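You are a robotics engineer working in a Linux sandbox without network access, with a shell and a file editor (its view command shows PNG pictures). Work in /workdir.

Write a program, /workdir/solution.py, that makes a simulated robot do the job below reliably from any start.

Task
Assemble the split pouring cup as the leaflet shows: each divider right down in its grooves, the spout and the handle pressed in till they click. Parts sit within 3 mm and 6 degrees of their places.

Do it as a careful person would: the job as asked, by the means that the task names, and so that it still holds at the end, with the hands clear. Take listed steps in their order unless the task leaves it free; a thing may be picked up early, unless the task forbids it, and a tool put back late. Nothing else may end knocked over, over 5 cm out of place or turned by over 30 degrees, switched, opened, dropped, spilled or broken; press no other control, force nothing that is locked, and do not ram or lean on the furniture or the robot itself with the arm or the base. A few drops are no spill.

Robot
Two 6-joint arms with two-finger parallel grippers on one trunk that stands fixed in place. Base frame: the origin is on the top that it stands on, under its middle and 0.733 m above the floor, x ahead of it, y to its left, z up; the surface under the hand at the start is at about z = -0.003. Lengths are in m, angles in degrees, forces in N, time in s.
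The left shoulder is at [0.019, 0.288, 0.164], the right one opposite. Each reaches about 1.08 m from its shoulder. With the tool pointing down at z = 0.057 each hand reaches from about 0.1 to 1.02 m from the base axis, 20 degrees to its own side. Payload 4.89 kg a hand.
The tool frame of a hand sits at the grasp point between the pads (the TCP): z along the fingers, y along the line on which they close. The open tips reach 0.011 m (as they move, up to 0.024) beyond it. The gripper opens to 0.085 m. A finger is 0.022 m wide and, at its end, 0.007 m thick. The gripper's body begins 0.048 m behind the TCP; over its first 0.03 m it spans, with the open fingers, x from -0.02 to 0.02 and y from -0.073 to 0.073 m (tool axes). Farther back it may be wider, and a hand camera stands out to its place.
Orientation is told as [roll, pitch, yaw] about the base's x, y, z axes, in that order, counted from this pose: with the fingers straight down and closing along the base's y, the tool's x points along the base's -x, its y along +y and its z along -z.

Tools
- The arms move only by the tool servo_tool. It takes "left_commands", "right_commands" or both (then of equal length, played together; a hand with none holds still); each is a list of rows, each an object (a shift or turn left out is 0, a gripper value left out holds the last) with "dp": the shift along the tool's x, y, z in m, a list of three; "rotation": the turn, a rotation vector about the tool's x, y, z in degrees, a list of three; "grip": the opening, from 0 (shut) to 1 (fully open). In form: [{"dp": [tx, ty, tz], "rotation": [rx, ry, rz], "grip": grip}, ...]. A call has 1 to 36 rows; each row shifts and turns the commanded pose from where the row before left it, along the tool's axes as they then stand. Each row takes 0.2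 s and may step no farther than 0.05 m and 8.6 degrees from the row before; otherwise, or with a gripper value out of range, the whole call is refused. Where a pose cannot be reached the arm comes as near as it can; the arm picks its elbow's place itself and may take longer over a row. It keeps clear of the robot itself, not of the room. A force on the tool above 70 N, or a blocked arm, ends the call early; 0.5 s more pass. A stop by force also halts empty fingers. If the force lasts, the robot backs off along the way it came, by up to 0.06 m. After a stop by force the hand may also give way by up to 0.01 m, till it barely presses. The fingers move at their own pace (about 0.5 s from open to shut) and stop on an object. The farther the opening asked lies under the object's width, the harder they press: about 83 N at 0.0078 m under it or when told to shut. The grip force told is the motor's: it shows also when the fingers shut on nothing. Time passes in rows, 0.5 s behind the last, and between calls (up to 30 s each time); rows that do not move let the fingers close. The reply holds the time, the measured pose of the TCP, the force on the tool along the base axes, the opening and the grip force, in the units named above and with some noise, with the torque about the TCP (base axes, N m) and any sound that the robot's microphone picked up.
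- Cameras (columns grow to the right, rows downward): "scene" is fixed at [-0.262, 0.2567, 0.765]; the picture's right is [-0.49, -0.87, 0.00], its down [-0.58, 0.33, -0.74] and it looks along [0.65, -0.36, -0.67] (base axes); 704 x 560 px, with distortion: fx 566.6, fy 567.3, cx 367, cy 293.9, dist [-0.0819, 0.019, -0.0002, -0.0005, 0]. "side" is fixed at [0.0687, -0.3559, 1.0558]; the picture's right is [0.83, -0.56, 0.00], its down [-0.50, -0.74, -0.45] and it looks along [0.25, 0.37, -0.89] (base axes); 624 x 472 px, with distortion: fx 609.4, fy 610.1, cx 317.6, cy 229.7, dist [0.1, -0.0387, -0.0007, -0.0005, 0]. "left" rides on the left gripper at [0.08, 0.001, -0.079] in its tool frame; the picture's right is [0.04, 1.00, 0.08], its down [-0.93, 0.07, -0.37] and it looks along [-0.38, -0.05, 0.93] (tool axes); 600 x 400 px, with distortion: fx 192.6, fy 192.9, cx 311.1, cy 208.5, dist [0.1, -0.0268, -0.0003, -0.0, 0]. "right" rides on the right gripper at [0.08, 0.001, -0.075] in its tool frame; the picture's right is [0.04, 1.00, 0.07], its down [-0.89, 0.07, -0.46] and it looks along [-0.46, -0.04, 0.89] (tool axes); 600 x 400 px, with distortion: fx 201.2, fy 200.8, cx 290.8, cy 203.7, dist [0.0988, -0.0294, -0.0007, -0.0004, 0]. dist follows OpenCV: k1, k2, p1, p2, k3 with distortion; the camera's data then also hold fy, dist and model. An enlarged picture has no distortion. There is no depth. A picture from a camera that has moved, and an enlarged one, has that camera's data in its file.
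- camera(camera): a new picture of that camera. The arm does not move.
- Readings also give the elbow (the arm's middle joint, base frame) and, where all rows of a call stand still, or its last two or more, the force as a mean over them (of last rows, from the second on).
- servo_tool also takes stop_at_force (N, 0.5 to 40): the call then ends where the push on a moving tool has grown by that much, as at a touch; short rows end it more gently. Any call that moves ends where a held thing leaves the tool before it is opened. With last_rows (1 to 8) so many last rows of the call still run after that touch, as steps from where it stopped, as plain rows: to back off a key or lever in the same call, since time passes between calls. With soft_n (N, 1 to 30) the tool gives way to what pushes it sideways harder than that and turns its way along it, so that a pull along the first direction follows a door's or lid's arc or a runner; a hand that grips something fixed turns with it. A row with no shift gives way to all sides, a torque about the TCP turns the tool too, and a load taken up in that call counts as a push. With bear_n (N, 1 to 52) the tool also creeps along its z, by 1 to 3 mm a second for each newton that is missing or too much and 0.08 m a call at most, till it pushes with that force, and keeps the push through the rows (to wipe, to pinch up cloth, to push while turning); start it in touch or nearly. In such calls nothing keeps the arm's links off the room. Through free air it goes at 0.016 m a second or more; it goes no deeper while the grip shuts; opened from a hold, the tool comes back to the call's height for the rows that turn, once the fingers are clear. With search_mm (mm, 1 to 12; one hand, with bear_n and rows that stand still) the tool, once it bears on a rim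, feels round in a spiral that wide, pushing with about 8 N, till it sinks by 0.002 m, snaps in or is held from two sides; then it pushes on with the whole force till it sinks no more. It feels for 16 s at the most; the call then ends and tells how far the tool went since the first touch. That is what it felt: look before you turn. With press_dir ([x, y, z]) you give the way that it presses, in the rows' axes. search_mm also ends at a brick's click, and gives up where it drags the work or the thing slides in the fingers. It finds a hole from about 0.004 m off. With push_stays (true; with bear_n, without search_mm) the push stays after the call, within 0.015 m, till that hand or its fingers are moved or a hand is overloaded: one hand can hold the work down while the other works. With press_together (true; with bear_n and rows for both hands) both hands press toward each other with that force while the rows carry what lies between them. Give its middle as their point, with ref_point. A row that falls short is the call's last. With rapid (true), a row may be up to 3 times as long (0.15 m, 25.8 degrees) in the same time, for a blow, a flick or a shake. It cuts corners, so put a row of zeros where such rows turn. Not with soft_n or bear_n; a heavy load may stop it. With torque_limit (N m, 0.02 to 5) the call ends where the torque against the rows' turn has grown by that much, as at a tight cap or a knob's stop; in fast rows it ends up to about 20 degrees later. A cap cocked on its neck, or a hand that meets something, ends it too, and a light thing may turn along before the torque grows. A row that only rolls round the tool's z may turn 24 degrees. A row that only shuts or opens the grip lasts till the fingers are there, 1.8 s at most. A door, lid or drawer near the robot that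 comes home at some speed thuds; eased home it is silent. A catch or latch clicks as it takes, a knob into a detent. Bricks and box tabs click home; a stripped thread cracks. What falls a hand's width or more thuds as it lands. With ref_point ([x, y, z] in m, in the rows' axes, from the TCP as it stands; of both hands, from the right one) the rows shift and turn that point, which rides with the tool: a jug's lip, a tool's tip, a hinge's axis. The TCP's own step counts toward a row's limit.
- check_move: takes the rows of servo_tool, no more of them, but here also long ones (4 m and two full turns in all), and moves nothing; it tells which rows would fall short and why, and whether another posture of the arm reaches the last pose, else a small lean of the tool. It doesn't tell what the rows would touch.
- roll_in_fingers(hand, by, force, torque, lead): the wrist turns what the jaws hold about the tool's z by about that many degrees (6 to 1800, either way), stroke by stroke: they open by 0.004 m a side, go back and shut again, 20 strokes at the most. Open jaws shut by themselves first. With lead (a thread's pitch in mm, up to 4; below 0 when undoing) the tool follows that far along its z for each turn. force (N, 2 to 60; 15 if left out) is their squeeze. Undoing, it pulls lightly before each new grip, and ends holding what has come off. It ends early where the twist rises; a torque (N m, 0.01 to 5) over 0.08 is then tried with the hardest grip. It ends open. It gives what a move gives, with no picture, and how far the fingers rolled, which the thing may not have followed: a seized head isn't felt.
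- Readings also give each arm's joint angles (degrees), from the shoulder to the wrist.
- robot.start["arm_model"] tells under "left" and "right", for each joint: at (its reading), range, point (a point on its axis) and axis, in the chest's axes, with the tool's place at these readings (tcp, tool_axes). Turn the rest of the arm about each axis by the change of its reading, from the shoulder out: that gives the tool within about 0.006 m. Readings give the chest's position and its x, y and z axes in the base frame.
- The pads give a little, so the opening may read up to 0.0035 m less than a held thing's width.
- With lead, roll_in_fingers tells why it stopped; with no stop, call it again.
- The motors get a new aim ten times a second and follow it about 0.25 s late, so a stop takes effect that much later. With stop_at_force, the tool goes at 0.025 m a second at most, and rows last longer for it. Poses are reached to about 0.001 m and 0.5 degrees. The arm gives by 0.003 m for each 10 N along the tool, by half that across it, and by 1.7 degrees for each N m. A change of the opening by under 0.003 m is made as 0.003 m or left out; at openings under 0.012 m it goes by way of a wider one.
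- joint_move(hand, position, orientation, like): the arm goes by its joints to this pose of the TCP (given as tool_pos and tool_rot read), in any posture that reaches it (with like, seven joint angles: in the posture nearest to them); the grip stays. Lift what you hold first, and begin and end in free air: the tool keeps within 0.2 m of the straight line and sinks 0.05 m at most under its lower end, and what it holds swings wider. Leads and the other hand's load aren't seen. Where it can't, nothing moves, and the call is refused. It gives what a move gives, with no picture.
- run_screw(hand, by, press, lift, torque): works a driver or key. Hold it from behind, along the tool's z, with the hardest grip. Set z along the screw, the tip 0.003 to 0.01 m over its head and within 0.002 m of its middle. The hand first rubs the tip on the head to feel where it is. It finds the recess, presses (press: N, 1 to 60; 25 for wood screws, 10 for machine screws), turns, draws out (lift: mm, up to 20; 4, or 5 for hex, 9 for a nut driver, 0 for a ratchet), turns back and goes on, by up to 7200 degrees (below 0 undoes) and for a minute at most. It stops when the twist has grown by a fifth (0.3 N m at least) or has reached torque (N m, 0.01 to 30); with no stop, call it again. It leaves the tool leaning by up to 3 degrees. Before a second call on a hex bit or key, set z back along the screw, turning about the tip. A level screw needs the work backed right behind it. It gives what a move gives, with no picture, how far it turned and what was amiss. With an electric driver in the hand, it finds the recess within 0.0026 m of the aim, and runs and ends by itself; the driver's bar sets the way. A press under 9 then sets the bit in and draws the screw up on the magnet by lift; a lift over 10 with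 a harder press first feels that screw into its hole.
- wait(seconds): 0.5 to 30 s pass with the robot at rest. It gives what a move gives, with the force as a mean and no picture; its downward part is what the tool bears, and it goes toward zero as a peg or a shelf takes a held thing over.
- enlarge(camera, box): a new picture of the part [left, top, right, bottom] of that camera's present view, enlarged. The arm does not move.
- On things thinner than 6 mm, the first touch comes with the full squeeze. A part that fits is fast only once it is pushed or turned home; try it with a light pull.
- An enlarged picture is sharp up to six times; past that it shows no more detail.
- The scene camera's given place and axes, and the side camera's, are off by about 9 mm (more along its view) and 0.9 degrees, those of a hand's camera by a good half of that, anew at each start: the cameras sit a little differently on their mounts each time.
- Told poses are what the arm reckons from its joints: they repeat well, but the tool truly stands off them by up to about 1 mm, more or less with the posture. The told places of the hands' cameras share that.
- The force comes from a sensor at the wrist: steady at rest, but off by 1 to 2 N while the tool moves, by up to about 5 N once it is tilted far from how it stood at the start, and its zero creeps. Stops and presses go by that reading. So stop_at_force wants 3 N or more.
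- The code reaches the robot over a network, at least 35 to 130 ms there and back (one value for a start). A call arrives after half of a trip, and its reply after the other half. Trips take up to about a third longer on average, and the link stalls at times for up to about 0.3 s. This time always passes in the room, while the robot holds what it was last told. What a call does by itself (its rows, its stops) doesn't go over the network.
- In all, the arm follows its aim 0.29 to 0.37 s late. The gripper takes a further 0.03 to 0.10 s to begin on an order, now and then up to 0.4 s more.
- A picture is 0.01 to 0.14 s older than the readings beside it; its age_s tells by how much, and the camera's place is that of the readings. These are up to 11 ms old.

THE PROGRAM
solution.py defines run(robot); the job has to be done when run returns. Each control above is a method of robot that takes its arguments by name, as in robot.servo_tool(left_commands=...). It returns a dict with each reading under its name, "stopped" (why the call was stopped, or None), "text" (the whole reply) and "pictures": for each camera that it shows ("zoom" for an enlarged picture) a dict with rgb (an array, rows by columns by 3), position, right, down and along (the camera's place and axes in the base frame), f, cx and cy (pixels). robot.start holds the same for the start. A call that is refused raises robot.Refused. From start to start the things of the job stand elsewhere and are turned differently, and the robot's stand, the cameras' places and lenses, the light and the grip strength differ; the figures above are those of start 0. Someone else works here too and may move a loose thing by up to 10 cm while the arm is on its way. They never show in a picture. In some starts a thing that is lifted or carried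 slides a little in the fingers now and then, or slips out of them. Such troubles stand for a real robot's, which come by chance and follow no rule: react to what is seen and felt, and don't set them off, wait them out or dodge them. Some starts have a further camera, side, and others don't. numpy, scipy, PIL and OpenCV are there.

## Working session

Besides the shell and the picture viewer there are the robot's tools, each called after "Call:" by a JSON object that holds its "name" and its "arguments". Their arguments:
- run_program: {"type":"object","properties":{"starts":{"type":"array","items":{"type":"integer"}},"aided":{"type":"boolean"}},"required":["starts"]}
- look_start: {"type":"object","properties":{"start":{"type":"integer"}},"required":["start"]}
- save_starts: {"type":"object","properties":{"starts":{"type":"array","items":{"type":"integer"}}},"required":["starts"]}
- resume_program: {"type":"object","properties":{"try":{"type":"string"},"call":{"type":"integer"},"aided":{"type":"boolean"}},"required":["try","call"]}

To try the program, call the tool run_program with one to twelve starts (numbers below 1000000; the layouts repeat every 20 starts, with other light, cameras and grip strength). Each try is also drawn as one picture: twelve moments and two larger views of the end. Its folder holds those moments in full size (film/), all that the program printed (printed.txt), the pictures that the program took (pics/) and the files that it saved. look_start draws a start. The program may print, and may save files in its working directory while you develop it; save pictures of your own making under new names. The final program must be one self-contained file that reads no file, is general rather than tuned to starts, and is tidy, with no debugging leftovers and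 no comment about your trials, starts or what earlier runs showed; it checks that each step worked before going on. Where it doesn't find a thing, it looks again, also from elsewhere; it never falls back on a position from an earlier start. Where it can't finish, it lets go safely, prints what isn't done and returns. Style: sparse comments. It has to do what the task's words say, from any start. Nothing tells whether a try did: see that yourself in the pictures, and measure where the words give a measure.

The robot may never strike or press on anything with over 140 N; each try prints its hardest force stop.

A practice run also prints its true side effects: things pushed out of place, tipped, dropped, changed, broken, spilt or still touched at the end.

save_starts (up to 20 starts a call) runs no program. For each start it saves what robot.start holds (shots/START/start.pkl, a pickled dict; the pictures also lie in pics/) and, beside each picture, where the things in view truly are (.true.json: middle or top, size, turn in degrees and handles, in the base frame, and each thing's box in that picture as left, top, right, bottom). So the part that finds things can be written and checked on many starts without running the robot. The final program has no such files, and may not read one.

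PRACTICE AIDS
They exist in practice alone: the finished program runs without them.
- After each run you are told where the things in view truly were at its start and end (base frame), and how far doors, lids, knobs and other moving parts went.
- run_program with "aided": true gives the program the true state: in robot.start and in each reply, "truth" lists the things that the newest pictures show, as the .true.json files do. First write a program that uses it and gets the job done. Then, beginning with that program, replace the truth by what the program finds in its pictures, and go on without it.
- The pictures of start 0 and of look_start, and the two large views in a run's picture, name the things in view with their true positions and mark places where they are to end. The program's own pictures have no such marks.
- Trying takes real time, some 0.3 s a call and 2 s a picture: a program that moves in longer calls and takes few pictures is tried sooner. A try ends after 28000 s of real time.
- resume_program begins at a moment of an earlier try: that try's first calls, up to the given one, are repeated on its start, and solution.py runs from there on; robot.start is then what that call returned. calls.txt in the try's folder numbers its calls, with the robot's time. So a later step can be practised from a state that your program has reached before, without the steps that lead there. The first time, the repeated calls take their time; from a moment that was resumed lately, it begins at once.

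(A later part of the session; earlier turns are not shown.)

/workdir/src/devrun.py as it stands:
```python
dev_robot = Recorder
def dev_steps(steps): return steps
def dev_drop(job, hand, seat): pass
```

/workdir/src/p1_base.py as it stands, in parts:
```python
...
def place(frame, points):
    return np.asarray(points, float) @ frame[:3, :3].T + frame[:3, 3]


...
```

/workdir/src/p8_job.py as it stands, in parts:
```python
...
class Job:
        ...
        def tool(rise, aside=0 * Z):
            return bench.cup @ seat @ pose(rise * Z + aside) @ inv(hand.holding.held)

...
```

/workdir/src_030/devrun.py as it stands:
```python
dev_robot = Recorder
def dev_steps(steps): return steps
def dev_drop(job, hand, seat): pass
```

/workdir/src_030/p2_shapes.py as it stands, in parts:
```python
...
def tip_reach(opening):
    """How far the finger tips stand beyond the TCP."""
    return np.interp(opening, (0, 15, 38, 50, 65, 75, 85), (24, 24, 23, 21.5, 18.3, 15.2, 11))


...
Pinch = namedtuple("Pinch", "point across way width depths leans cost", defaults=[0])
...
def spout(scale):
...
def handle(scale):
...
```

```bash
cd /workdir && md5sum solution.py && ls src && cat mk.sh mkfinal.py && sed -n 1,40p solution.py && sed -n 104,112p solution.py && sed -n 174,308p solution.py
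```

```text
bbcce30d03768a4176ae0d96ecf7b01c  solution.py
dev.py
devdrop.py
devedge.py
devexp.py
devrun.py
p1_base.py
p2_shapes.py
p3_view.py
p4_parts.py
p5_robot.py
p6_bench.py
p7_terrain.py
p8_job.py
#!/bin/bash
cd /workdir; cat src/p[1-9]_*.py src/dev.py ${1:-src/devrun.py} > solution.py; python3 -m py_compile solution.py
import glob,re,ast,collections
s=''.join(open(f).read() for f in sorted(glob.glob('/workdir/src/p[1-9]_*.py')))
s=''.join(l for l in s.splitlines(True) if not re.match(r'\s+(log|dev_\w+)\(',l))
s=s.replace('dev_robot(robot)','robot').replace('dev_steps(leaflet_steps(bench.scale))','leaflet_steps(bench.scale)')
assert 'dev_' not in s and not re.search(r'(?<![.\w])log\(',s)
s=s.rstrip()+'\n'
open('/workdir/solution.py','w').write(s)
tree=ast.parse(s)
words=collections.Counter(re.findall(r'[A-Za-z_]\w*',s))
loads={n.id for n in ast.walk(tree) if isinstance(n,ast.Name) and isinstance(n.ctx,ast.Load)}|{n.attr for n in ast.walk(tree) if isinstance(n,ast.Attribute) and isinstance(n.ctx,ast.Load)}
for n in ast.walk(tree):
    if isinstance(n,(ast.FunctionDef,ast.ClassDef)) and n.name not in loads and not n.name.startswith('__') and n.name!='run': print('unused def',n.name)
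    if isinstance(n,ast.alias) and (n.asname or n.name) not in loads: print('unused import',n.name)
    if isinstance(n,ast.Attribute) and isinstance(n.ctx,ast.Store) and n.attr not in loads: print('unused attr',n.attr)
    if isinstance(n,ast.Name) and isinstance(n.ctx,ast.Store) and n.id not in loads and n.id!='_': print('unused name',n.id)
    if isinstance(n,ast.FunctionDef):
        L={m.id for m in ast.walk(n) if isinstance(m,ast.Name) and isinstance(m.ctx,ast.Load)}
        S={m.id for m in ast.walk(n) if isinstance(m,ast.Name) and isinstance(m.ctx,ast.Store)}|{a.arg for a in n.args.args}
        if S-L-{'_','self'}: print('unused in',n.name,S-L-{'_','self'})
print(len(s.splitlines()),'lines; long:',[(i+1,len(l)) for i,l in enumerate(s.splitlines()) if len(l)>120])
"""Assembles the split pouring cup.

Lengths are in mm and angles in degrees. A pose is a 4 x 4 matrix, in the base frame unless named otherwise.
"""
import copy
import itertools
from collections import namedtuple
from functools import cached_property, lru_cache

import cv2
import numpy as np
from numpy.linalg import inv, norm
from scipy.ndimage import distance_transform_edt, grey_erosion, label, map_coordinates
from scipy.optimize import least_squares, minimize
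from scipy.spatial import ConvexHull
from scipy.spatial.transform import Rotation

X, Y, Z = np.eye(3)
DOWN = np.diag([-1.0, 1.0, -1.0, 1.0])


class Trouble(Exception):
    """A step didn't work; it may be tried again."""


class CupMoved(Trouble):
    pass


class Lost(Exception):
    """The job can't go on."""


Find = namedtuple("Find", "frame floor views")
Hold = namedtuple("Hold", "kind held")
Grasp = namedtuple("Grasp", "hand grip tool")
Posture = namedtuple("Posture", "wrist jut easy")


def cheapest(options):
# ---------------------------------------------------------------- shapes
# A shape is a list of convex pieces at nominal size; the kit's scale is measured on the cup.
# The cup's frame lies in the middle of its rim, with y toward the handle's socket.

RIM_OUT, RIM_IN, CUP_HEIGHT, CUP_DEPTH = 50.25, 47.45, 76.0, 72.2
SOCKET_DROP, SOCKET_END, SOCKET_HOLE, SOCKET_WALL, SPOUT_SOCKET, HANDLE_SOCKET = 3.6, 66.0, 58.0, 4.05, 12.35, 10.4
GROOVE_PITCH, TAB_TOP, PEG_LENGTH, BOARD_THICKNESS, STAND_HEIGHT = 15.7, 90.3, 19.0, 15.0, 28.0




def tip_reach(opening):
    """How far the finger tips stand beyond the TCP."""
    return np.interp(opening, (0, 15, 38, 50, 65, 75, 85), (24, 24, 23, 21.5, 18.3, 15.2, 11))


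def gripper_shape(opening):
    gap, tip = opening / 2, tip_reach(opening)
    pad = box((-11, 11), (gap, gap + 7.5), (tip - 38, tip))
    back = box((-7.5, 7.5), (gap + 7, gap + 14), (tip - 38, tip - 7))
    knuckle = np.vstack([box((-14, 14), (gap, gap + 17), tip - 38), box((-20, 20), (gap, gap + 36), tip - 54)])
    link = np.vstack([box((-20, 20), (gap, gap + 36), tip - 54), box((-20, 20), (gap / 2, 52 + gap / 2), -60)])
    body, camera = box((-38, 38), (-45, 45), (-290, -60)), box((38, 108), (-30, 30), (-110, -70))
    return [piece * (1, side, 1) for side in (-1, 1) for piece in (pad, back, knuckle, link)] + [body, camera]


@lru_cache
def gripper_points(*openings):
    shapes = [gripper_shape(opening) for opening in openings]
    return np.vstack([filled(shape[:-2], 7) for shape in shapes] + [filled(shapes[0][-2:], 18)])


def clashes(points, width, opening, margin):
    """How many of these points, in the tool's frame, the gripper meets as it closes from opening to width."""
    met = np.zeros(len(points), bool)
    for shut, wide in zip(gripper_shape(width + 2 * margin + 1), gripper_shape(opening)):
        swept = np.vstack([shut, wide])
        met |= ((points > swept.min(0) - margin) & (points < swept.max(0) + margin)).all(1)
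    return met.sum()


# ---------------------------------------------------------------- the kit

Colour = namedtuple("Colour", "hues channels vivid")
YELLOW, BLUE = Colour((24, 90), "gb", (0.34, 0.6)), Colour((200, 270), "br", (0.25, 0.25))
RED, GREEN = Colour((-50, 28), "rg", (0.44, 0.55)), Colour((110, 199), "gr", (0.25, 0.25))

# A place to pinch a part: the fingers close along across, come along way, and reach past the point by a depth.
Pinch = namedtuple("Pinch", "point across way width depths leans cost", defaults=[0])


class Grip:
    """One way to hold a part, as the tool's pose in the part's frame."""

    def __init__(self, pinch, scale, depth, lean, roll):
        self.width = scale * pinch.width
        self.opening = min(self.width + (8 if self.width < 3 else 12), 85)
        self.cost = pinch.cost + 4 * (pinch.depths[0] - depth) + 15 * abs(lean) / max(*np.abs(pinch.leans), 1)
        frame = from_axes(scale * np.array(pinch.point), pinch.across, pinch.way)
        self.tool = frame @ pose(turn=lean * Y) @ pose((depth - tip_reach(self.width)) * Z, roll * Z)


def grips_at(pinches, scale):
    return [Grip(pinch, scale, *way)
            for pinch in pinches for way in itertools.product(pinch.depths, pinch.leans, (0, 180))]


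def lowest_point(tool, opening):
    return place(tool, np.vstack(gripper_shape(opening)))[:, 2].min()


def tips_over(spot, yaw, pitch, opening):
    return tool_pose(spot + 8 * Z, yaw, pitch) @ pose(-tip_reach(opening) * Z)


class Kind:
    """A kind of part. It goes in along its -z, held by one of its grips; spare grips only serve to pick it up."""

    def __init__(self, name, scale, shape, colour, pinches, spare_pinches, depth, crown):
        self.name, self.colour, self.vivid = name, colour, colour and colour.vivid[0]
        self.is_divider = "divider" in name
        self.depth, self.crown = scale * depth, scale * np.array(crown)
        self.shape = [scale * piece for piece in shape]
        self.corners, self.points = np.vstack(self.shape), filled(self.shape, 4)
        self.middle = (self.corners.min(0) + self.corners.max(0)) / 2
        self.grips = [grip for grip in grips_at(pinches, scale)
                      if lowest_point(grip.tool, grip.width) > self.depth - 45]
        self.spare_grips = [grip for grip in grips_at(spare_pinches, scale)
                            if not clashes(place(inv(grip.tool), self.points), grip.width, grip.opening, 0.5)]

    def nudge(self, x):
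        return pose(self.middle + x[:3], x[3:]) @ pose(-self.middle)


def tab_pinches(depths, leans, cost=0):
    return [Pinch((0, 0, 85), X, side * Y, 29.6, depths, leans, cost) for side in (-1, 1)]


def divider(name, scale, width, colour):
    half = width / 2
    shape = [loft((half - 3, 0.5, 0), (half, 1.2, 3.3), (half, 1.2, CUP_DEPTH)),
             loft((15.1, 1.2, CUP_DEPTH - 1), (13.2, 1.2, TAB_TOP - 2.8), (10.8, 1.2, TAB_TOP))]
    wide, slight = (-50, -25, 0, 25, 50), (-20, 0, 20)
    pinches = [Pinch((0, 0, 83), Y, -Z, 2.4, (8.5, 0), (-15, 0, 15))]
    spares = [Pinch((0, 0, 6), Y, Z, 2.4, (12,), wide)] + tab_pinches((12, 7, 4), slight, 30)
    for side in (-1, 1):
        pinches += [Pinch((side * (half - 6), 0, z), side * Y, -Z, 2.4, (8,), leans, cost)
                    for z, leans, cost in ((66, (0, 25, 50), 40), (52, (45, 65), 60))]
        spares += [Pinch((side * (half - 6), 0, z), Y, -side * X, 2.4, (12,), wide) for z in (10, 30, 50)]
        spares += [Pinch((x * end, 0, CUP_DEPTH / 2), Z, side * Y, CUP_DEPTH, (16, 11, 6), slight)
                   for x in (29, 38) for end in (-1, 1) if x < half]
        spares += [Pinch((0, 0, z), X, side * Y, width, (16, 11, 6), slight) for z in (14, 36, 58) if width < 72]
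        spares += [Pinch((0, side * 8, 83), X, -Z, 29.4, (7,), (0,), 60)]
    return Kind(f"{name} divider", scale, shape, colour, pinches, spares, CUP_DEPTH, (0, 0, TAB_TOP))


def peg(half):
    return loft((1.5, half - 1.3, -PEG_LENGTH), (2.8, half, 2.5 - PEG_LENGTH), (2.8, half, 1))


def spout(scale):
    rear, knee, nose = (-7, 18.95, 17), (11.45, 18.95, 17), (32.1, 7.6, 7.5)
    floor = np.vstack([box(x, (-y, y), (0, 3.65)) for x, y, _ in (rear, knee, nose)])
    walls = [np.vstack([box(x, (side * y, side * (y - 2.8)), (1, z)) for x, y, z in ends])
             for side in (-1, 1) for ends in ((rear, knee), (knee, nose))]
    pinches = [Pinch((2, 0, 10.5), Y, -Z, 37.9, (6,), leans, cost)
               for leans, cost in (((-15, 0, 15), 0), ((30, 45), 40))]
    pinches += [Pinch((-1, side * 17.55, 12), Y, -Z, 2.8, (4,), (-15, 0, 15), 60) for side in (-1, 1)]
    spares = [Pinch((0, 0, -14), across, Z, width, (5, 2), range(-90, 91, 15))
              for across, width in ((X, 5.6), (Y, 15.1))]
    return Kind("spout", scale, [peg(7.55), floor] + walls, GREEN, pinches, spares, PEG_LENGTH, (2, 0, 3.65))


def handle(scale):
    shape = [peg(5.75), rounded_box((-5.35, 39.6), (-7.45, 7.45), (0, 12)),
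             rounded_box((28.6, 39.6), (-7.45, 7.45), (-54.85, 12))]
    pinches = [Pinch((10, 0, 6.5), Y, -Z, 14.9, (4.5,), (-15, 0, 15))]
    spares = [Pinch((34.1, 0, z), across, Z, width, (5, 2), range(-135, 136, 15))
              for across, width in ((X, 11), (Y, 14.9)) for z in (-30, -46)]
    return Kind("handle", scale, shape, None, pinches, spares, PEG_LENGTH, (2, 0, 12))


SOCKET_PINCH = Pinch((0, SOCKET_END - 3, -10), X, -Z, 2 * HANDLE_SOCKET, (6,), (0,))
```

```bash
cd /workdir && sed -n 1004,1022p solution.py && sed -n 1136,1272p solution.py && sed -n 1339,1404p solution.py
```

```text
    def cramped(self, hand, tool, wrist):
        """Whether the gripper or the wrist may meet the robot, the backdrop or the things on the board."""
        points = np.vstack([place(tool, gripper_points(20)), wrist + 40 * (self.board[:3, 0] - Z)])
        return (norm(tool[:2, 3]) < 85 or norm((wrist[-1] - self.rig.other(hand).base)[:2]) < 140
                or wrist[:, 2].min() < height(self.cup) + WRIST_OVER_CUP or self.meets_backdrop(points).any())

    def effort(self, hand, *tools):
        """What speaks against these tool poses: little room for the hand or the elbow, the wrist's range, the reach."""
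        costs = []
        for tool in tools:
            wrist, jut, easy = hand.posture(tool)
            if not easy or self.cramped(hand, tool, wrist):
                return np.inf
            costs.append(10 * max(jut, 0)
                         + 10 * (abs(hand.yaw_and_lean(tool)[0] + 40 * hand.side) / 100) ** 4
                         + 80 * max(tool[:3, 2] @ hand.outward, 0)
                         + norm((tool[:3, 3] - hand.base)[:2]) / 10)
        return max(costs)

    def viewpoints(self, middle, top):
        """A hand and three of its poses that look at the spot: from both sides and from above."""
        above = np.append(middle[:2], max(height(self.board) + 235, top + 125))
        plans = []
        for hand, turn, pitch in itertools.product(self.hands, (0, 50, 130), (0, 15, 30)):
            yaw = self.yaw - hand.side * turn
            posts = [(4 * pitch - back, hand.side * aside, pitch) for back, aside in ((65, -95), (65, 85), (20, 0))]
            tools = [hand.looking_from(post, yaw, pitch) for post in place(pose(above, yaw * Z), posts)]
            plans.append((self.effort(hand, *tools) + turn / 2 + pitch, hand, tools))
        for effort, hand, tools in cheapest(plans):
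            if effort < TOO_HARD and self.reachable(hand, *tools):
                return hand, tools
        return None, []

    def examine(self, kind, middle, top, expected=()):
        """Looks closely for such a part at the spot, standing or lying; None if there is none."""
        hand, tools = self.viewpoints(middle, top)
        if not hand:
            return None
        if kind.is_divider and norm((middle - self.cup[:3, 3])[:2]) < RIM_OUT:
            standing = height(self.cup) - 3, standing_guesses(kind, np.append(middle[:2], top - TAB_TOP / 2))
        else:
            standing = height(self.board) + STAND_HEIGHT, standing_guesses(kind, middle)
        views, fits, earlier = [], [], list(expected)
        for posts, (floor, guesses) in ((tools[:2], standing), (tools[2:], (-np.inf, lying_guesses(kind, middle)))):
            for post in posts:
                hand.move(post, opening=85)
                views.append(hand.look([middle], 80).hiding(self.seated_pieces(kind), 1))
            tune_colour(views, kind)
            frame, shares = locate_part(views, kind, earlier + guesses, floor)
            if shares.mean() < 0.85:
                frame, shares = locate_part(views, kind, lookalikes(kind, frame), floor)
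            earlier.append(frame)
            if shares.mean() > 0.45 and np.percentile(self.above_ground(place(frame, kind.points)), 3) > -4:
                fits.append((-shares.sum(), Find(frame, floor, views)))
                if shares.mean() > 0.65 and tilt(frame) < 8:
                    break
        return cheapest(fits)[0][1] if fits else None

    def find(self, kind, expected=None):
        """A loose part of this kind; it is sought first in the pose that is expected."""
        for again in range(2):
            if again or not self.overview:
                self.scan()
            spots = self.sightings(kind)[:7 if again else 3]
            if again:
                spots.append((place(self.cup, 15 * Z), height(self.cup) + 30))
            elif expected is not None:
                spots.insert(0, (place(expected, kind.middle), place(expected, kind.corners)[:, 2].max(), [expected]))
            for spot in spots:
                found = self.examine(kind, *spot)
                if found:
                    self.visited.append(place(found.frame, kind.middle))
                    return found
        raise Lost(f"no {kind.name} was found")


# ---------------------------------------------------------------- the room round a part

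RUN_UP, CLEAR = 50, 100
SHIFT_PITCH, SHIFT_STEPS = np.array([10, 10, 15]), np.array([34, 22, 12])
SHIFTS = SHIFT_PITCH * lattice(*(np.arange(-steps, steps + 1) for steps in SHIFT_STEPS))


class Terrain:
    """A part that was found, and the room that is left round it. A shift of it is (x, y, turn about its middle)."""

    CELL = 3

    def __init__(self, bench, kind, found):
        self.bench, self.kind, self.found, self.frame = bench, kind, found, found.frame
        self.points, self.middle = place(self.frame, kind.points), place(self.frame, kind.middle)
        self.outline = place(self.frame, filled(kind.shape, 14))
        self.level = bench.on_board(self.points)[2].min()
        radii = norm(place(inv(bench.cup), self.points)[:, :2], axis=1) / bench.scale
        self.on_cup = radii.mean() < RIM_IN or (self.level > 50 and radii.min() < SOCKET_END)
        self.slope = 90 - abs(90 - angle_between(self.frame[:3, 1], Z)) if kind.is_divider else 0
        self.flat = kind.is_divider and self.slope < 4
        self.standing = tilt(self.frame) < 8 and not self.on_cup

    @cached_property
    def field(self):
        bench = self.bench
        corner = bench.board @ pose((BOARD_FRONT - 70, bench.on_board(self.middle)[1] - 270, -BOARD_THICKNESS))
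        grid = place(corner, self.CELL * lattice(range(150), range(180), range(48)))
        grid[..., 2] = np.maximum(grid[..., 2], height(bench.board) + 9)  # stains lie flat, things rise
        views = [view.hiding(bench.cup_pieces() + bench.seated_pieces()) for view in bench.overview + self.found.views]
        taken = spot_obstacles(views, bench.board_top(), placed(self.frame, self.kind.shape), grid)
        taken &= grid[..., 2] < height(bench.cup) + 22
        known = [place(bench.cup, bench.scale * CUP_SOLID), place(bench.board, bench.scale * CUP_BLOCKS)]
        known += [place(bench.cup @ seat, filled(kind.shape, 2)) for kind, seat in bench.seated]
        cells = np.round(place(inv(corner), np.vstack(known)) / self.CELL).astype(int)
        taken[tuple(cells[((cells >= 0) & (cells < taken.shape)).all(1)].T)] = True
        return corner, ramp(self.CELL * distance_transform_edt(~taken), 10, 1.5) ** 2

    def crowding(self, points):
        """For each point: from 0 if it is well clear of the other things to 1 if it meets one."""
        corner, values = self.field
        return map_coordinates(values, np.moveaxis(place(inv(corner), points), -1, 0) / self.CELL, order=1)

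    def hindrance(self, tool, *openings):
        """What speaks against moving in along the fingers to this pose; from CLEAR on they are likely to touch."""
        if self.standing:
            return 0
        points = place(tool, np.vstack([gripper_points(*openings) - back * Z for back in (0, RUN_UP / 3, RUN_UP)]))
        if self.bench.above_ground(points).min() < 0.8:
            return np.inf
        crowding = self.crowding(points)
        return 80 * crowding.max() + 5 * np.sqrt(crowding.sum())

    def open_grips(self, frame, limit=CLEAR):
        """(Cost, grip) for each grip on the part in this pose whose hindrance is under the limit."""
        for grip in self.kind.grips + ([] if self.standing else self.kind.spare_grips):
            slant = 180 - tilt(frame @ grip.tool)
            hindrance = self.hindrance(frame @ grip.tool, grip.width, grip.opening) if slant < 65 else np.inf
            if hindrance < limit:
                yield grip.cost + slant + hindrance ** 2 / 40, grip

    def way_out(self, tool):
        """The first move of the gripped part, after which it can go straight up without taking anything along."""
        if self.standing:
            return 25 * Z
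        _, normal, along = self.frame[:3, :3].T
        slopes = unit(Z - normal * normal[2]), along * np.sign(along[2])
        moves = [25 * Z] + [length * slope for slope in slopes for length in (40, 80)]
        moves += [length * (way + 0.2 * Z) for way in toward(np.arange(0, 360, 30)) for length in (15, 35)]
        points = np.vstack([self.points[::3], place(tool, gripper_points(20))[::3]])

        def cost(move):
            path = np.vstack([np.linspace(0 * Z, move, 7)[1:], np.linspace(move, move + 90 * Z, 16)[1:]])
            swept = points + path[:, None]
            met = (self.crowding(swept) ** 4 + self.bench.meets_backdrop(swept)).sum(1)
            return met.sum() + norm(move[:2]) * (1 + met[:6].sum()) / 10

        return min(moves, key=cost)

    def shifting(self, shift):
class Job:
    def __init__(self, robot):
        self.rig = Rig(robot)
        self.bench = Bench(self.rig)
        self.seat, self.sequels, self.tried, self.shoves, self.misses = None, {}, [], [], 0

    def approach(self, tool):
        near = tool @ pose(-RUN_UP * Z)
        return max(self.bench.aloft(near), near, key=height), near

    def staleness(self, tool):
        return 120 * sum(np.abs((tool - old)[:3, 2:] * (20, 1)).max() < 6 for old in self.tried)

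    def seating(self, hand, kind, held):
        """(Effort, seat) for the best way round that the part may go in; the other hand needs room to watch."""
        bench, options = self.bench, []
        for turn in (0, 180) if kind.is_divider else (0,):
            seat = self.seat @ pose(turn=turn * Z)
            tool = bench.cup @ seat @ inv(held)
            options.append((bench.effort(hand, tool) + 1000 * max(tool[:3, 2] @ hand.outward - 0.3, 0), seat))
        return cheapest(options)[0]

    def meetings(self, giver, kind, held, width):
        """(Effort, the part's pose, the other hand's grip) for each way to hand the part over."""
        bench, taker, options = self.bench, self.rig.other(giver), []
        for grip in kind.grips:
            giving, taking = inv(held)[:3, 2], grip.tool[:3, 2]
            angle = angle_between(giving, taking)
            cost = grip.cost + self.sequel(taker, kind, grip)
            fingers = place(inv(held @ grip.tool), gripper_points(round(width)))
            if cost > TOO_HARD or not 57 < angle < 167 or clashes(fingers, grip.width, grip.opening, 2):
                continue
            upright = inv(from_axes(kind.middle, giver.side * unit(taking - giving), -unit(giving + taking)))
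            for yaw, level in itertools.product((0, -18, 18, -36, 36), (185, 240)):
                frame = bench.board @ pose((50, 0, level), yaw * Z) @ upright
                tools = frame @ inv(held), frame @ grip.tool
                if all(height(tool) > height(bench.aloft(tool)) + 10 for tool in tools):
                    effort = bench.effort(giver, tools[0]) + bench.effort(taker, tools[1], *taking_posts(tools[1]))
                    options.append((cost + effort + (angle + abs(yaw) + level - 185) / 4, frame, grip))
        return cheapest(options)

    def sequel(self, hand, kind, grip):
        """The effort of getting the part from this grip into its seat."""
        if (hand, grip) not in self.sequels:
            if grip in kind.grips:
                ways = [self.seating(hand, kind, inv(grip.tool))]
            else:
                ways = self.meetings(hand, kind, inv(grip.tool), grip.width)
            self.sequels[hand, grip] = ways[0][0] if ways else np.inf
        return self.sequels[hand, grip]

    def choose_grasp(self, terrain, frame, limit=CLEAR):
        """The best way to take the part in this pose, or None."""
        bench, kind, plans = self.bench, terrain.kind, []
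        options = [(cost + self.staleness(frame @ grip.tool), grip) for cost, grip in terrain.open_grips(frame, limit)]
        for (cost, grip), hand in itertools.product(cheapest(options)[:24], self.rig.hands):
            tool = frame @ grip.tool
            lifted = bench.aloft(tool, place(inv(grip.tool), kind.corners))
            effort = bench.effort(hand, tool, lifted)
            if effort < TOO_HARD and self.sequel(hand, kind, grip) < TOO_HARD:
                plans.append((cost + effort + self.sequel(hand, kind, grip), Grasp(hand, grip, tool), lifted))
        for _, grasp, lifted in cheapest(plans)[:12]:
            if bench.reachable(grasp.hand, *self.approach(grasp.tool), grasp.tool, lifted):
                return grasp
        return None
```

View /workdir/runs/039_start175/pics/420_zoom.png

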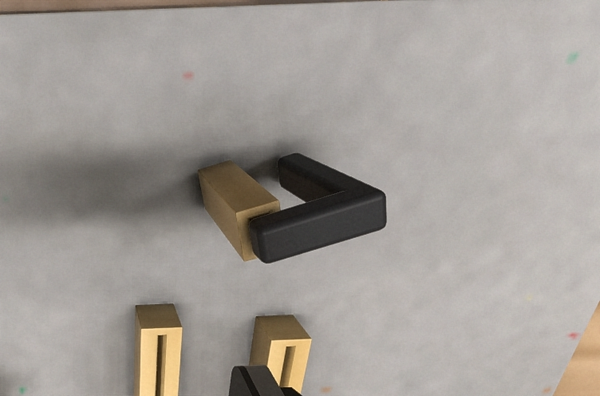

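```bash
cd /workdir && python3 - <<'E'
import numpy as np, final_039 as s
np.set_printoptions(precision=1,suppress=True)
for kind in (s.handle(1.0), s.spout(1.0)):
    print(kind.name)
    for g in kind.grips[::2]:
        t=s.tip_reach(g.width)
        c=s.place(g.tool,np.array([[-11,0,t],[11,0,t]]))
        print(' dir',g.tool[:3,2],'cost',g.cost,'corners x,z',c[:,[0,2]].tolist().__repr__()[:0],c[0,[0,2]],c[1,[0,2]])
E
grep -l "handle: the grip missed\|handle: the fingers met" runs/*/printed.txt; echo; cat src/devrun.py; grep -n "log(" src/p8_job.py | head -40; cat lg.sh; grep -h -i "handle" runs/029_start*/printed.txt | head -40
```

```text
handle
 dir [ 0.3  0.  -1. ] cost 15.0 corners x,z  [21.8  5. ] [ 0.5 -0.7]
 dir [ 0.  0. -1.] cost 0.0 corners x,z  [21.  2.] [-1.  2.]
 dir [-0.3  0.  -1. ] cost 15.0 corners x,z  [19.5 -0.7] [-1.8  5. ]
spout
 dir [ 0.3  0.  -1. ] cost 15.0 corners x,z  [14.2  7.6] [-7.1  1.9]
 dir [ 0.  0. -1.] cost 0.0 corners x,z  [13.   4.5] [-9.   4.5]
 dir [-0.3  0.  -1. ] cost 15.0 corners x,z  [11.1  1.9] [-10.2   7.6]
 dir [-0.5  0.  -0.9] cost 50.0 corners x,z  [ 8.5 -0.2] [-10.5  10.8]
 dir [-0.7  0.  -0.7] cost 55.0 corners x,z  [ 5.5 -1.5] [-10.  14.]
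 dir [ 0.3  0.  -1. ] cost 75.0 corners x,z  [10.7 11. ] [-10.6   5.3]
 dir [ 0.  0. -1.] cost 60.0 corners x,z  [10.  8.] [-12.   8.]
 dir [-0.3  0.  -1. ] cost 75.0 corners x,z  [8.6 5.3] [-12.7  11. ]
 dir [ 0.3  0.  -1. ] cost 75.0 corners x,z  [10.7 11. ] [-10.6   5.3]
 dir [ 0.  0. -1.] cost 60.0 corners x,z  [10.  8.] [-12.   8.]
 dir [-0.3  0.  -1. ] cost 75.0 corners x,z  [8.6 5.3] [-12.7  11. ]
runs/036_start12/printed.txt
runs/039_start175/printed.txt

dev_robot = Recorder
def dev_steps(steps): return steps
def dev_drop(job, hand, seat): pass
77:        log('gripped', hand.name, hand.opening, grip.width, hand.force, hand.reading('grasp_force'))
93:            log('touch', cost, hand.name, hand.yaw_and_lean(tools[0])[0], hand.yaw_and_lean(tools[-1]), self.bench.on_board(tools[0][:3, 3]), self.bench.on_board(tools[-1][:3, 3]))
105:        log('touched', touched, height(hand.pose) - height(tool), opening)
214:            log('terrain', terrain.standing, terrain.slope, terrain.on_cup)
238:        log('way out', terrain.way_out(tool))
260:            log('meeting', effort, height(frame), giver.yaw_and_lean(frame @ inv(held)), taker.yaw_and_lean(frame @ grip.tool))
327:            log('  push', depth, self.rise_over(hand, home), hand.force)
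346:            log('down', short, self.rise_over(hand, tool(0)), hand.force)
464:                log('TROUBLE', trouble)
486:        log('LOST', trouble)
#!/bin/bash
# lg.sh RUN [from [to [extra exclude]]]
awk -v a=${2:-0} -v b=${3:-99999} '{n=substr($1,2)+0; if(n>=a&&n<=b) print}' runs/$1/log.txt | grep -vE "askew|crown|\['stops so far[^']*'\]|${4:-zzzz}" | sed 's/; the commanded pose is now the measured one//; s/(the readings are from after the stop)//; s/array//; s/  */ /g; s/ divider//' | cut -c1-150
```

```bash
cd /workdir && cp -r src src_039 && python3 - <<'E'
p='src/p2_shapes.py'
s=open(p).read()
old='    pinches = [Pinch((10, 0, 6.5), Y, -Z, 14.9, (4.5,), (-15, 0, 15))]\n'
new=('    pinches = [Pinch((10, 0, 6.5), Y, -Z, 14.9, (depth,), leans)  # the tips stay above what holds the peg\n'
     '               for depth, leans in ((2, (-15,)), (4.5, (0, 15)))]\n')
assert s.count(old)==1
open(p,'w').write(s.replace(old,new))
E
python3 mkfinal.py && diff final_039.py solution.py; cp solution.py cand_047.py; python3 - <<'E'
import numpy as np, cand_047 as s
np.set_printoptions(precision=1,suppress=True)
for g in s.handle(1.0).grips[::2]:
    t=s.tip_reach(g.width)
    c=s.place(g.tool,np.array([[-11,0,t],[11,0,t]]))
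    print(' dir',g.tool[:3,2],'cost',g.cost,c[0,[0,2]],c[1,[0,2]])
E
cat runs/036_start12/printed.txt | head; cat src/dev.py | head -60; ls runs/*/log.txt | wc -l; grep -n -B3 -A3 "gripped .* 1[45]\.[0-9]* 1[45]\." runs/036_start12/log.txt | cut -c1-200
```

```text
1804 lines; long: []
301c301,302
<     pinches = [Pinch((10, 0, 6.5), Y, -Z, 14.9, (4.5,), (-15, 0, 15))]
---
>     pinches = [Pinch((10, 0, 6.5), Y, -Z, 14.9, (depth,), leans)  # the tips stay above what holds the peg
>                for depth, leans in ((2, (-15,)), (4.5, (0, 15)))]
 dir [ 0.3  0.  -1. ] cost 15.0 [21.1  7.4] [-0.1  1.7]
 dir [ 0.  0. -1.] cost 0.0 [21.  2.] [-1.  2.]
 dir [-0.3  0.  -1. ] cost 15.0 [19.5 -0.7] [-1.8  5. ]
wide divider: test drop at 0.50
spout: test drop at 0.68
handle: test drop at 0.42
handle: the fingers met something on their way
handle: the fingers met something on their way
The cup is assembled.
import pickle as _pickle, time as _time
np.set_printoptions(precision=2, suppress=True, linewidth=200, legacy='1.25')
_clock = [0]
def log(*a):
    with open('log.txt', 'a') as f:
        print(f'[{_clock[0]}]', *[round(float(x), 3) if isinstance(x, (float, np.floating)) else x for x in a], file=f)
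class Recorder:
    def __init__(self, robot):
        self.robot, self.start, self.Refused = robot, robot.start, robot.Refused
        self.file = open('record.pkl', 'wb'); self.dump('start', {}, dict(robot.start, pictures={}))
    def dump(self, name, kw, reply):
        reply = dict(reply, pictures={c: dict(p, rgb=cv2.imencode('.png', p['rgb'])[1]) for c, p in reply.get('pictures', {}).items()})
        _pickle.dump((name, kw, reply), self.file); self.file.flush()
    def __getattr__(self, name):
        def call(**kw):
            reply = getattr(self.robot, name)(**kw); _clock[0] += 1
            self.dump(name, kw, reply)
            extra = [l for l in reply['text'].split('\n') if not l.startswith(('left_', 'right_', 'left j', 'right j', 'chest', 'time_s', 'taken')) and 'cx and cy' not in l and 'in reach' not in l and 'as much as was asked' not in l and 'mean' not in l and 'stops so far' not in l]
            if extra: log('   >>', reply.get('time_s'), extra)
            return reply
        return call
_fits = []
def _hand(h): return dict(offset=h.offset, camera_error=h.camera_error, mount=h.mount, name=h.name, side=h.side, white=h.white)
_bench = []
def dev_state(job):
    _bench.append(job)
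    _pickle.dump(dict(cup=job.cup, scale=job.scale, yaw=job.yaw, board=job.board, hands={h.name: _hand(h) for h in job.hands}), open('cal.pkl', 'wb'))
def dev_fit(tag, views, kind, frame, shares, ref):
    e = inv(ref) @ frame
    log(tag, kind.name, views[0].hand.name, np.array(shares), 'd', (place(e, kind.middle) - (0 if tag in ('find', 'pre') else kind.middle)).round(1), 'r', turn_of(e).round(1))
    _fits.append(dict(cup=_bench[0].cup, seated=[(k.name, s) for k, s in _bench[0].seated], tag=tag, name=kind.name, frame=frame, ref=ref, shares=shares, calls=[v.call for v in views], hidden=[np.packbits(v.hidden > 0) for v in views]))
    _pickle.dump(_fits, open('fits.pkl', 'wb'))
_view_init = View.__init__
def _init(self, *a):
    _view_init(self, *a); self.call = _clock[0]
View.__init__ = _init
def dev_plan(cost, terrain, hand, grip, tool):
    log('plan', cost, hand.name, grip in terrain.kind.grips, grip.width, 'hindrance', terrain.hindrance(tool, grip.width, grip.opening), place(grip.tool, tip_reach(grip.width) * Z), grip.tool[:3, 2], hand.yaw_and_lean(tool))
152
```

```bash
cd /workdir && python3 - <<'E'
import glob,re,collections
use=collections.defaultdict(list)
for f in sorted(glob.glob('runs/*/log.txt')):
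    run,start=re.match(r'runs/(\d+)_start(\d+)',f).groups()
    for l in open(f):
        m=re.search(r'plan \S+ (\w+) True (1[3-6]\.\d*) hindrance (\S+) \[(.*?)\] \[(.*?)\]',l)
        if m and float(m[3])==0:
            d=float(m[5].split()[0])
            use[int(start)%20].append(f"{run}:{'+' if d>.1 else '-' if d<-.1 else '0'}")
for k in sorted(use): print(k,use[k])
used=sorted({int(re.search(r'start(\d+)',d)[1]) for d in glob.glob('runs/*')})
print(used)
E
```

```text
0 ['022:0', '024:0', '025:0', '029:0']
1 ['018:0', '021:0', '025:0', '029:0', '036:0']
2 ['021:0', '023:0', '023:0', '025:0', '029:0']
3 ['018:0', '021:0', '023:0', '023:0', '025:0', '035:0']
4 ['018:0', '021:0', '025:0', '038:0']
5 ['022:0', '024:0', '029:0', '037:0']
6 ['021:0', '023:0', '025:0', '036:0', '037:0', '038:0']
7 ['021:0', '025:0', '031:0', '035:0', '036:0', '037:0']
8 ['021:0', '023:0', '023:0', '025:0', '035:0', '035:0', '036:0']
9 ['018:0', '021:0', '025:0', '038:0']
10 ['022:0', '024:0', '025:0', '035:0']
11 ['022:0', '025:0', '037:0']
12 ['022:0', '023:0', '029:0', '036:0']
13 ['022:0', '023:0', '029:0', '035:0']
14 ['022:0', '024:0', '029:0', '038:0']
15 ['022:+', '029:+', '037:+', '037:+', '037:+', '038:+', '038:-', '038:+']
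16 ['022:0', '024:0', '029:0', '031:0']
17 ['022:0', '029:0', '038:0']
18 ['022:0', '024:0', '029:0', '035:0', '037:0']
19 ['022:0', '029:0']
[0, 1, 2, 3, 4, 5, 6, 7, 8, 9, 10, 11, 12, 13, 14, 15, 16, 17, 18, 19, 30, 35, 57, 100, 101, 102, 103, 104, 105, 106, 107, 108, 109, 110, 111, 112, 113, 114, 115, 116, 117, 118, 119, 120, 121, 122, 123, 124, 126, 127, 128, 129, 130, 131, 132, 133, 134, 135, 136, 137, 138, 139, 140, 141, 142, 145, 146, 147, 148, 149, 150, 151, 152, 153, 154, 155, 156, 157, 158, 159, 160, 161, 162, 163, 164, 166, 167, 168, 169, 175]
```

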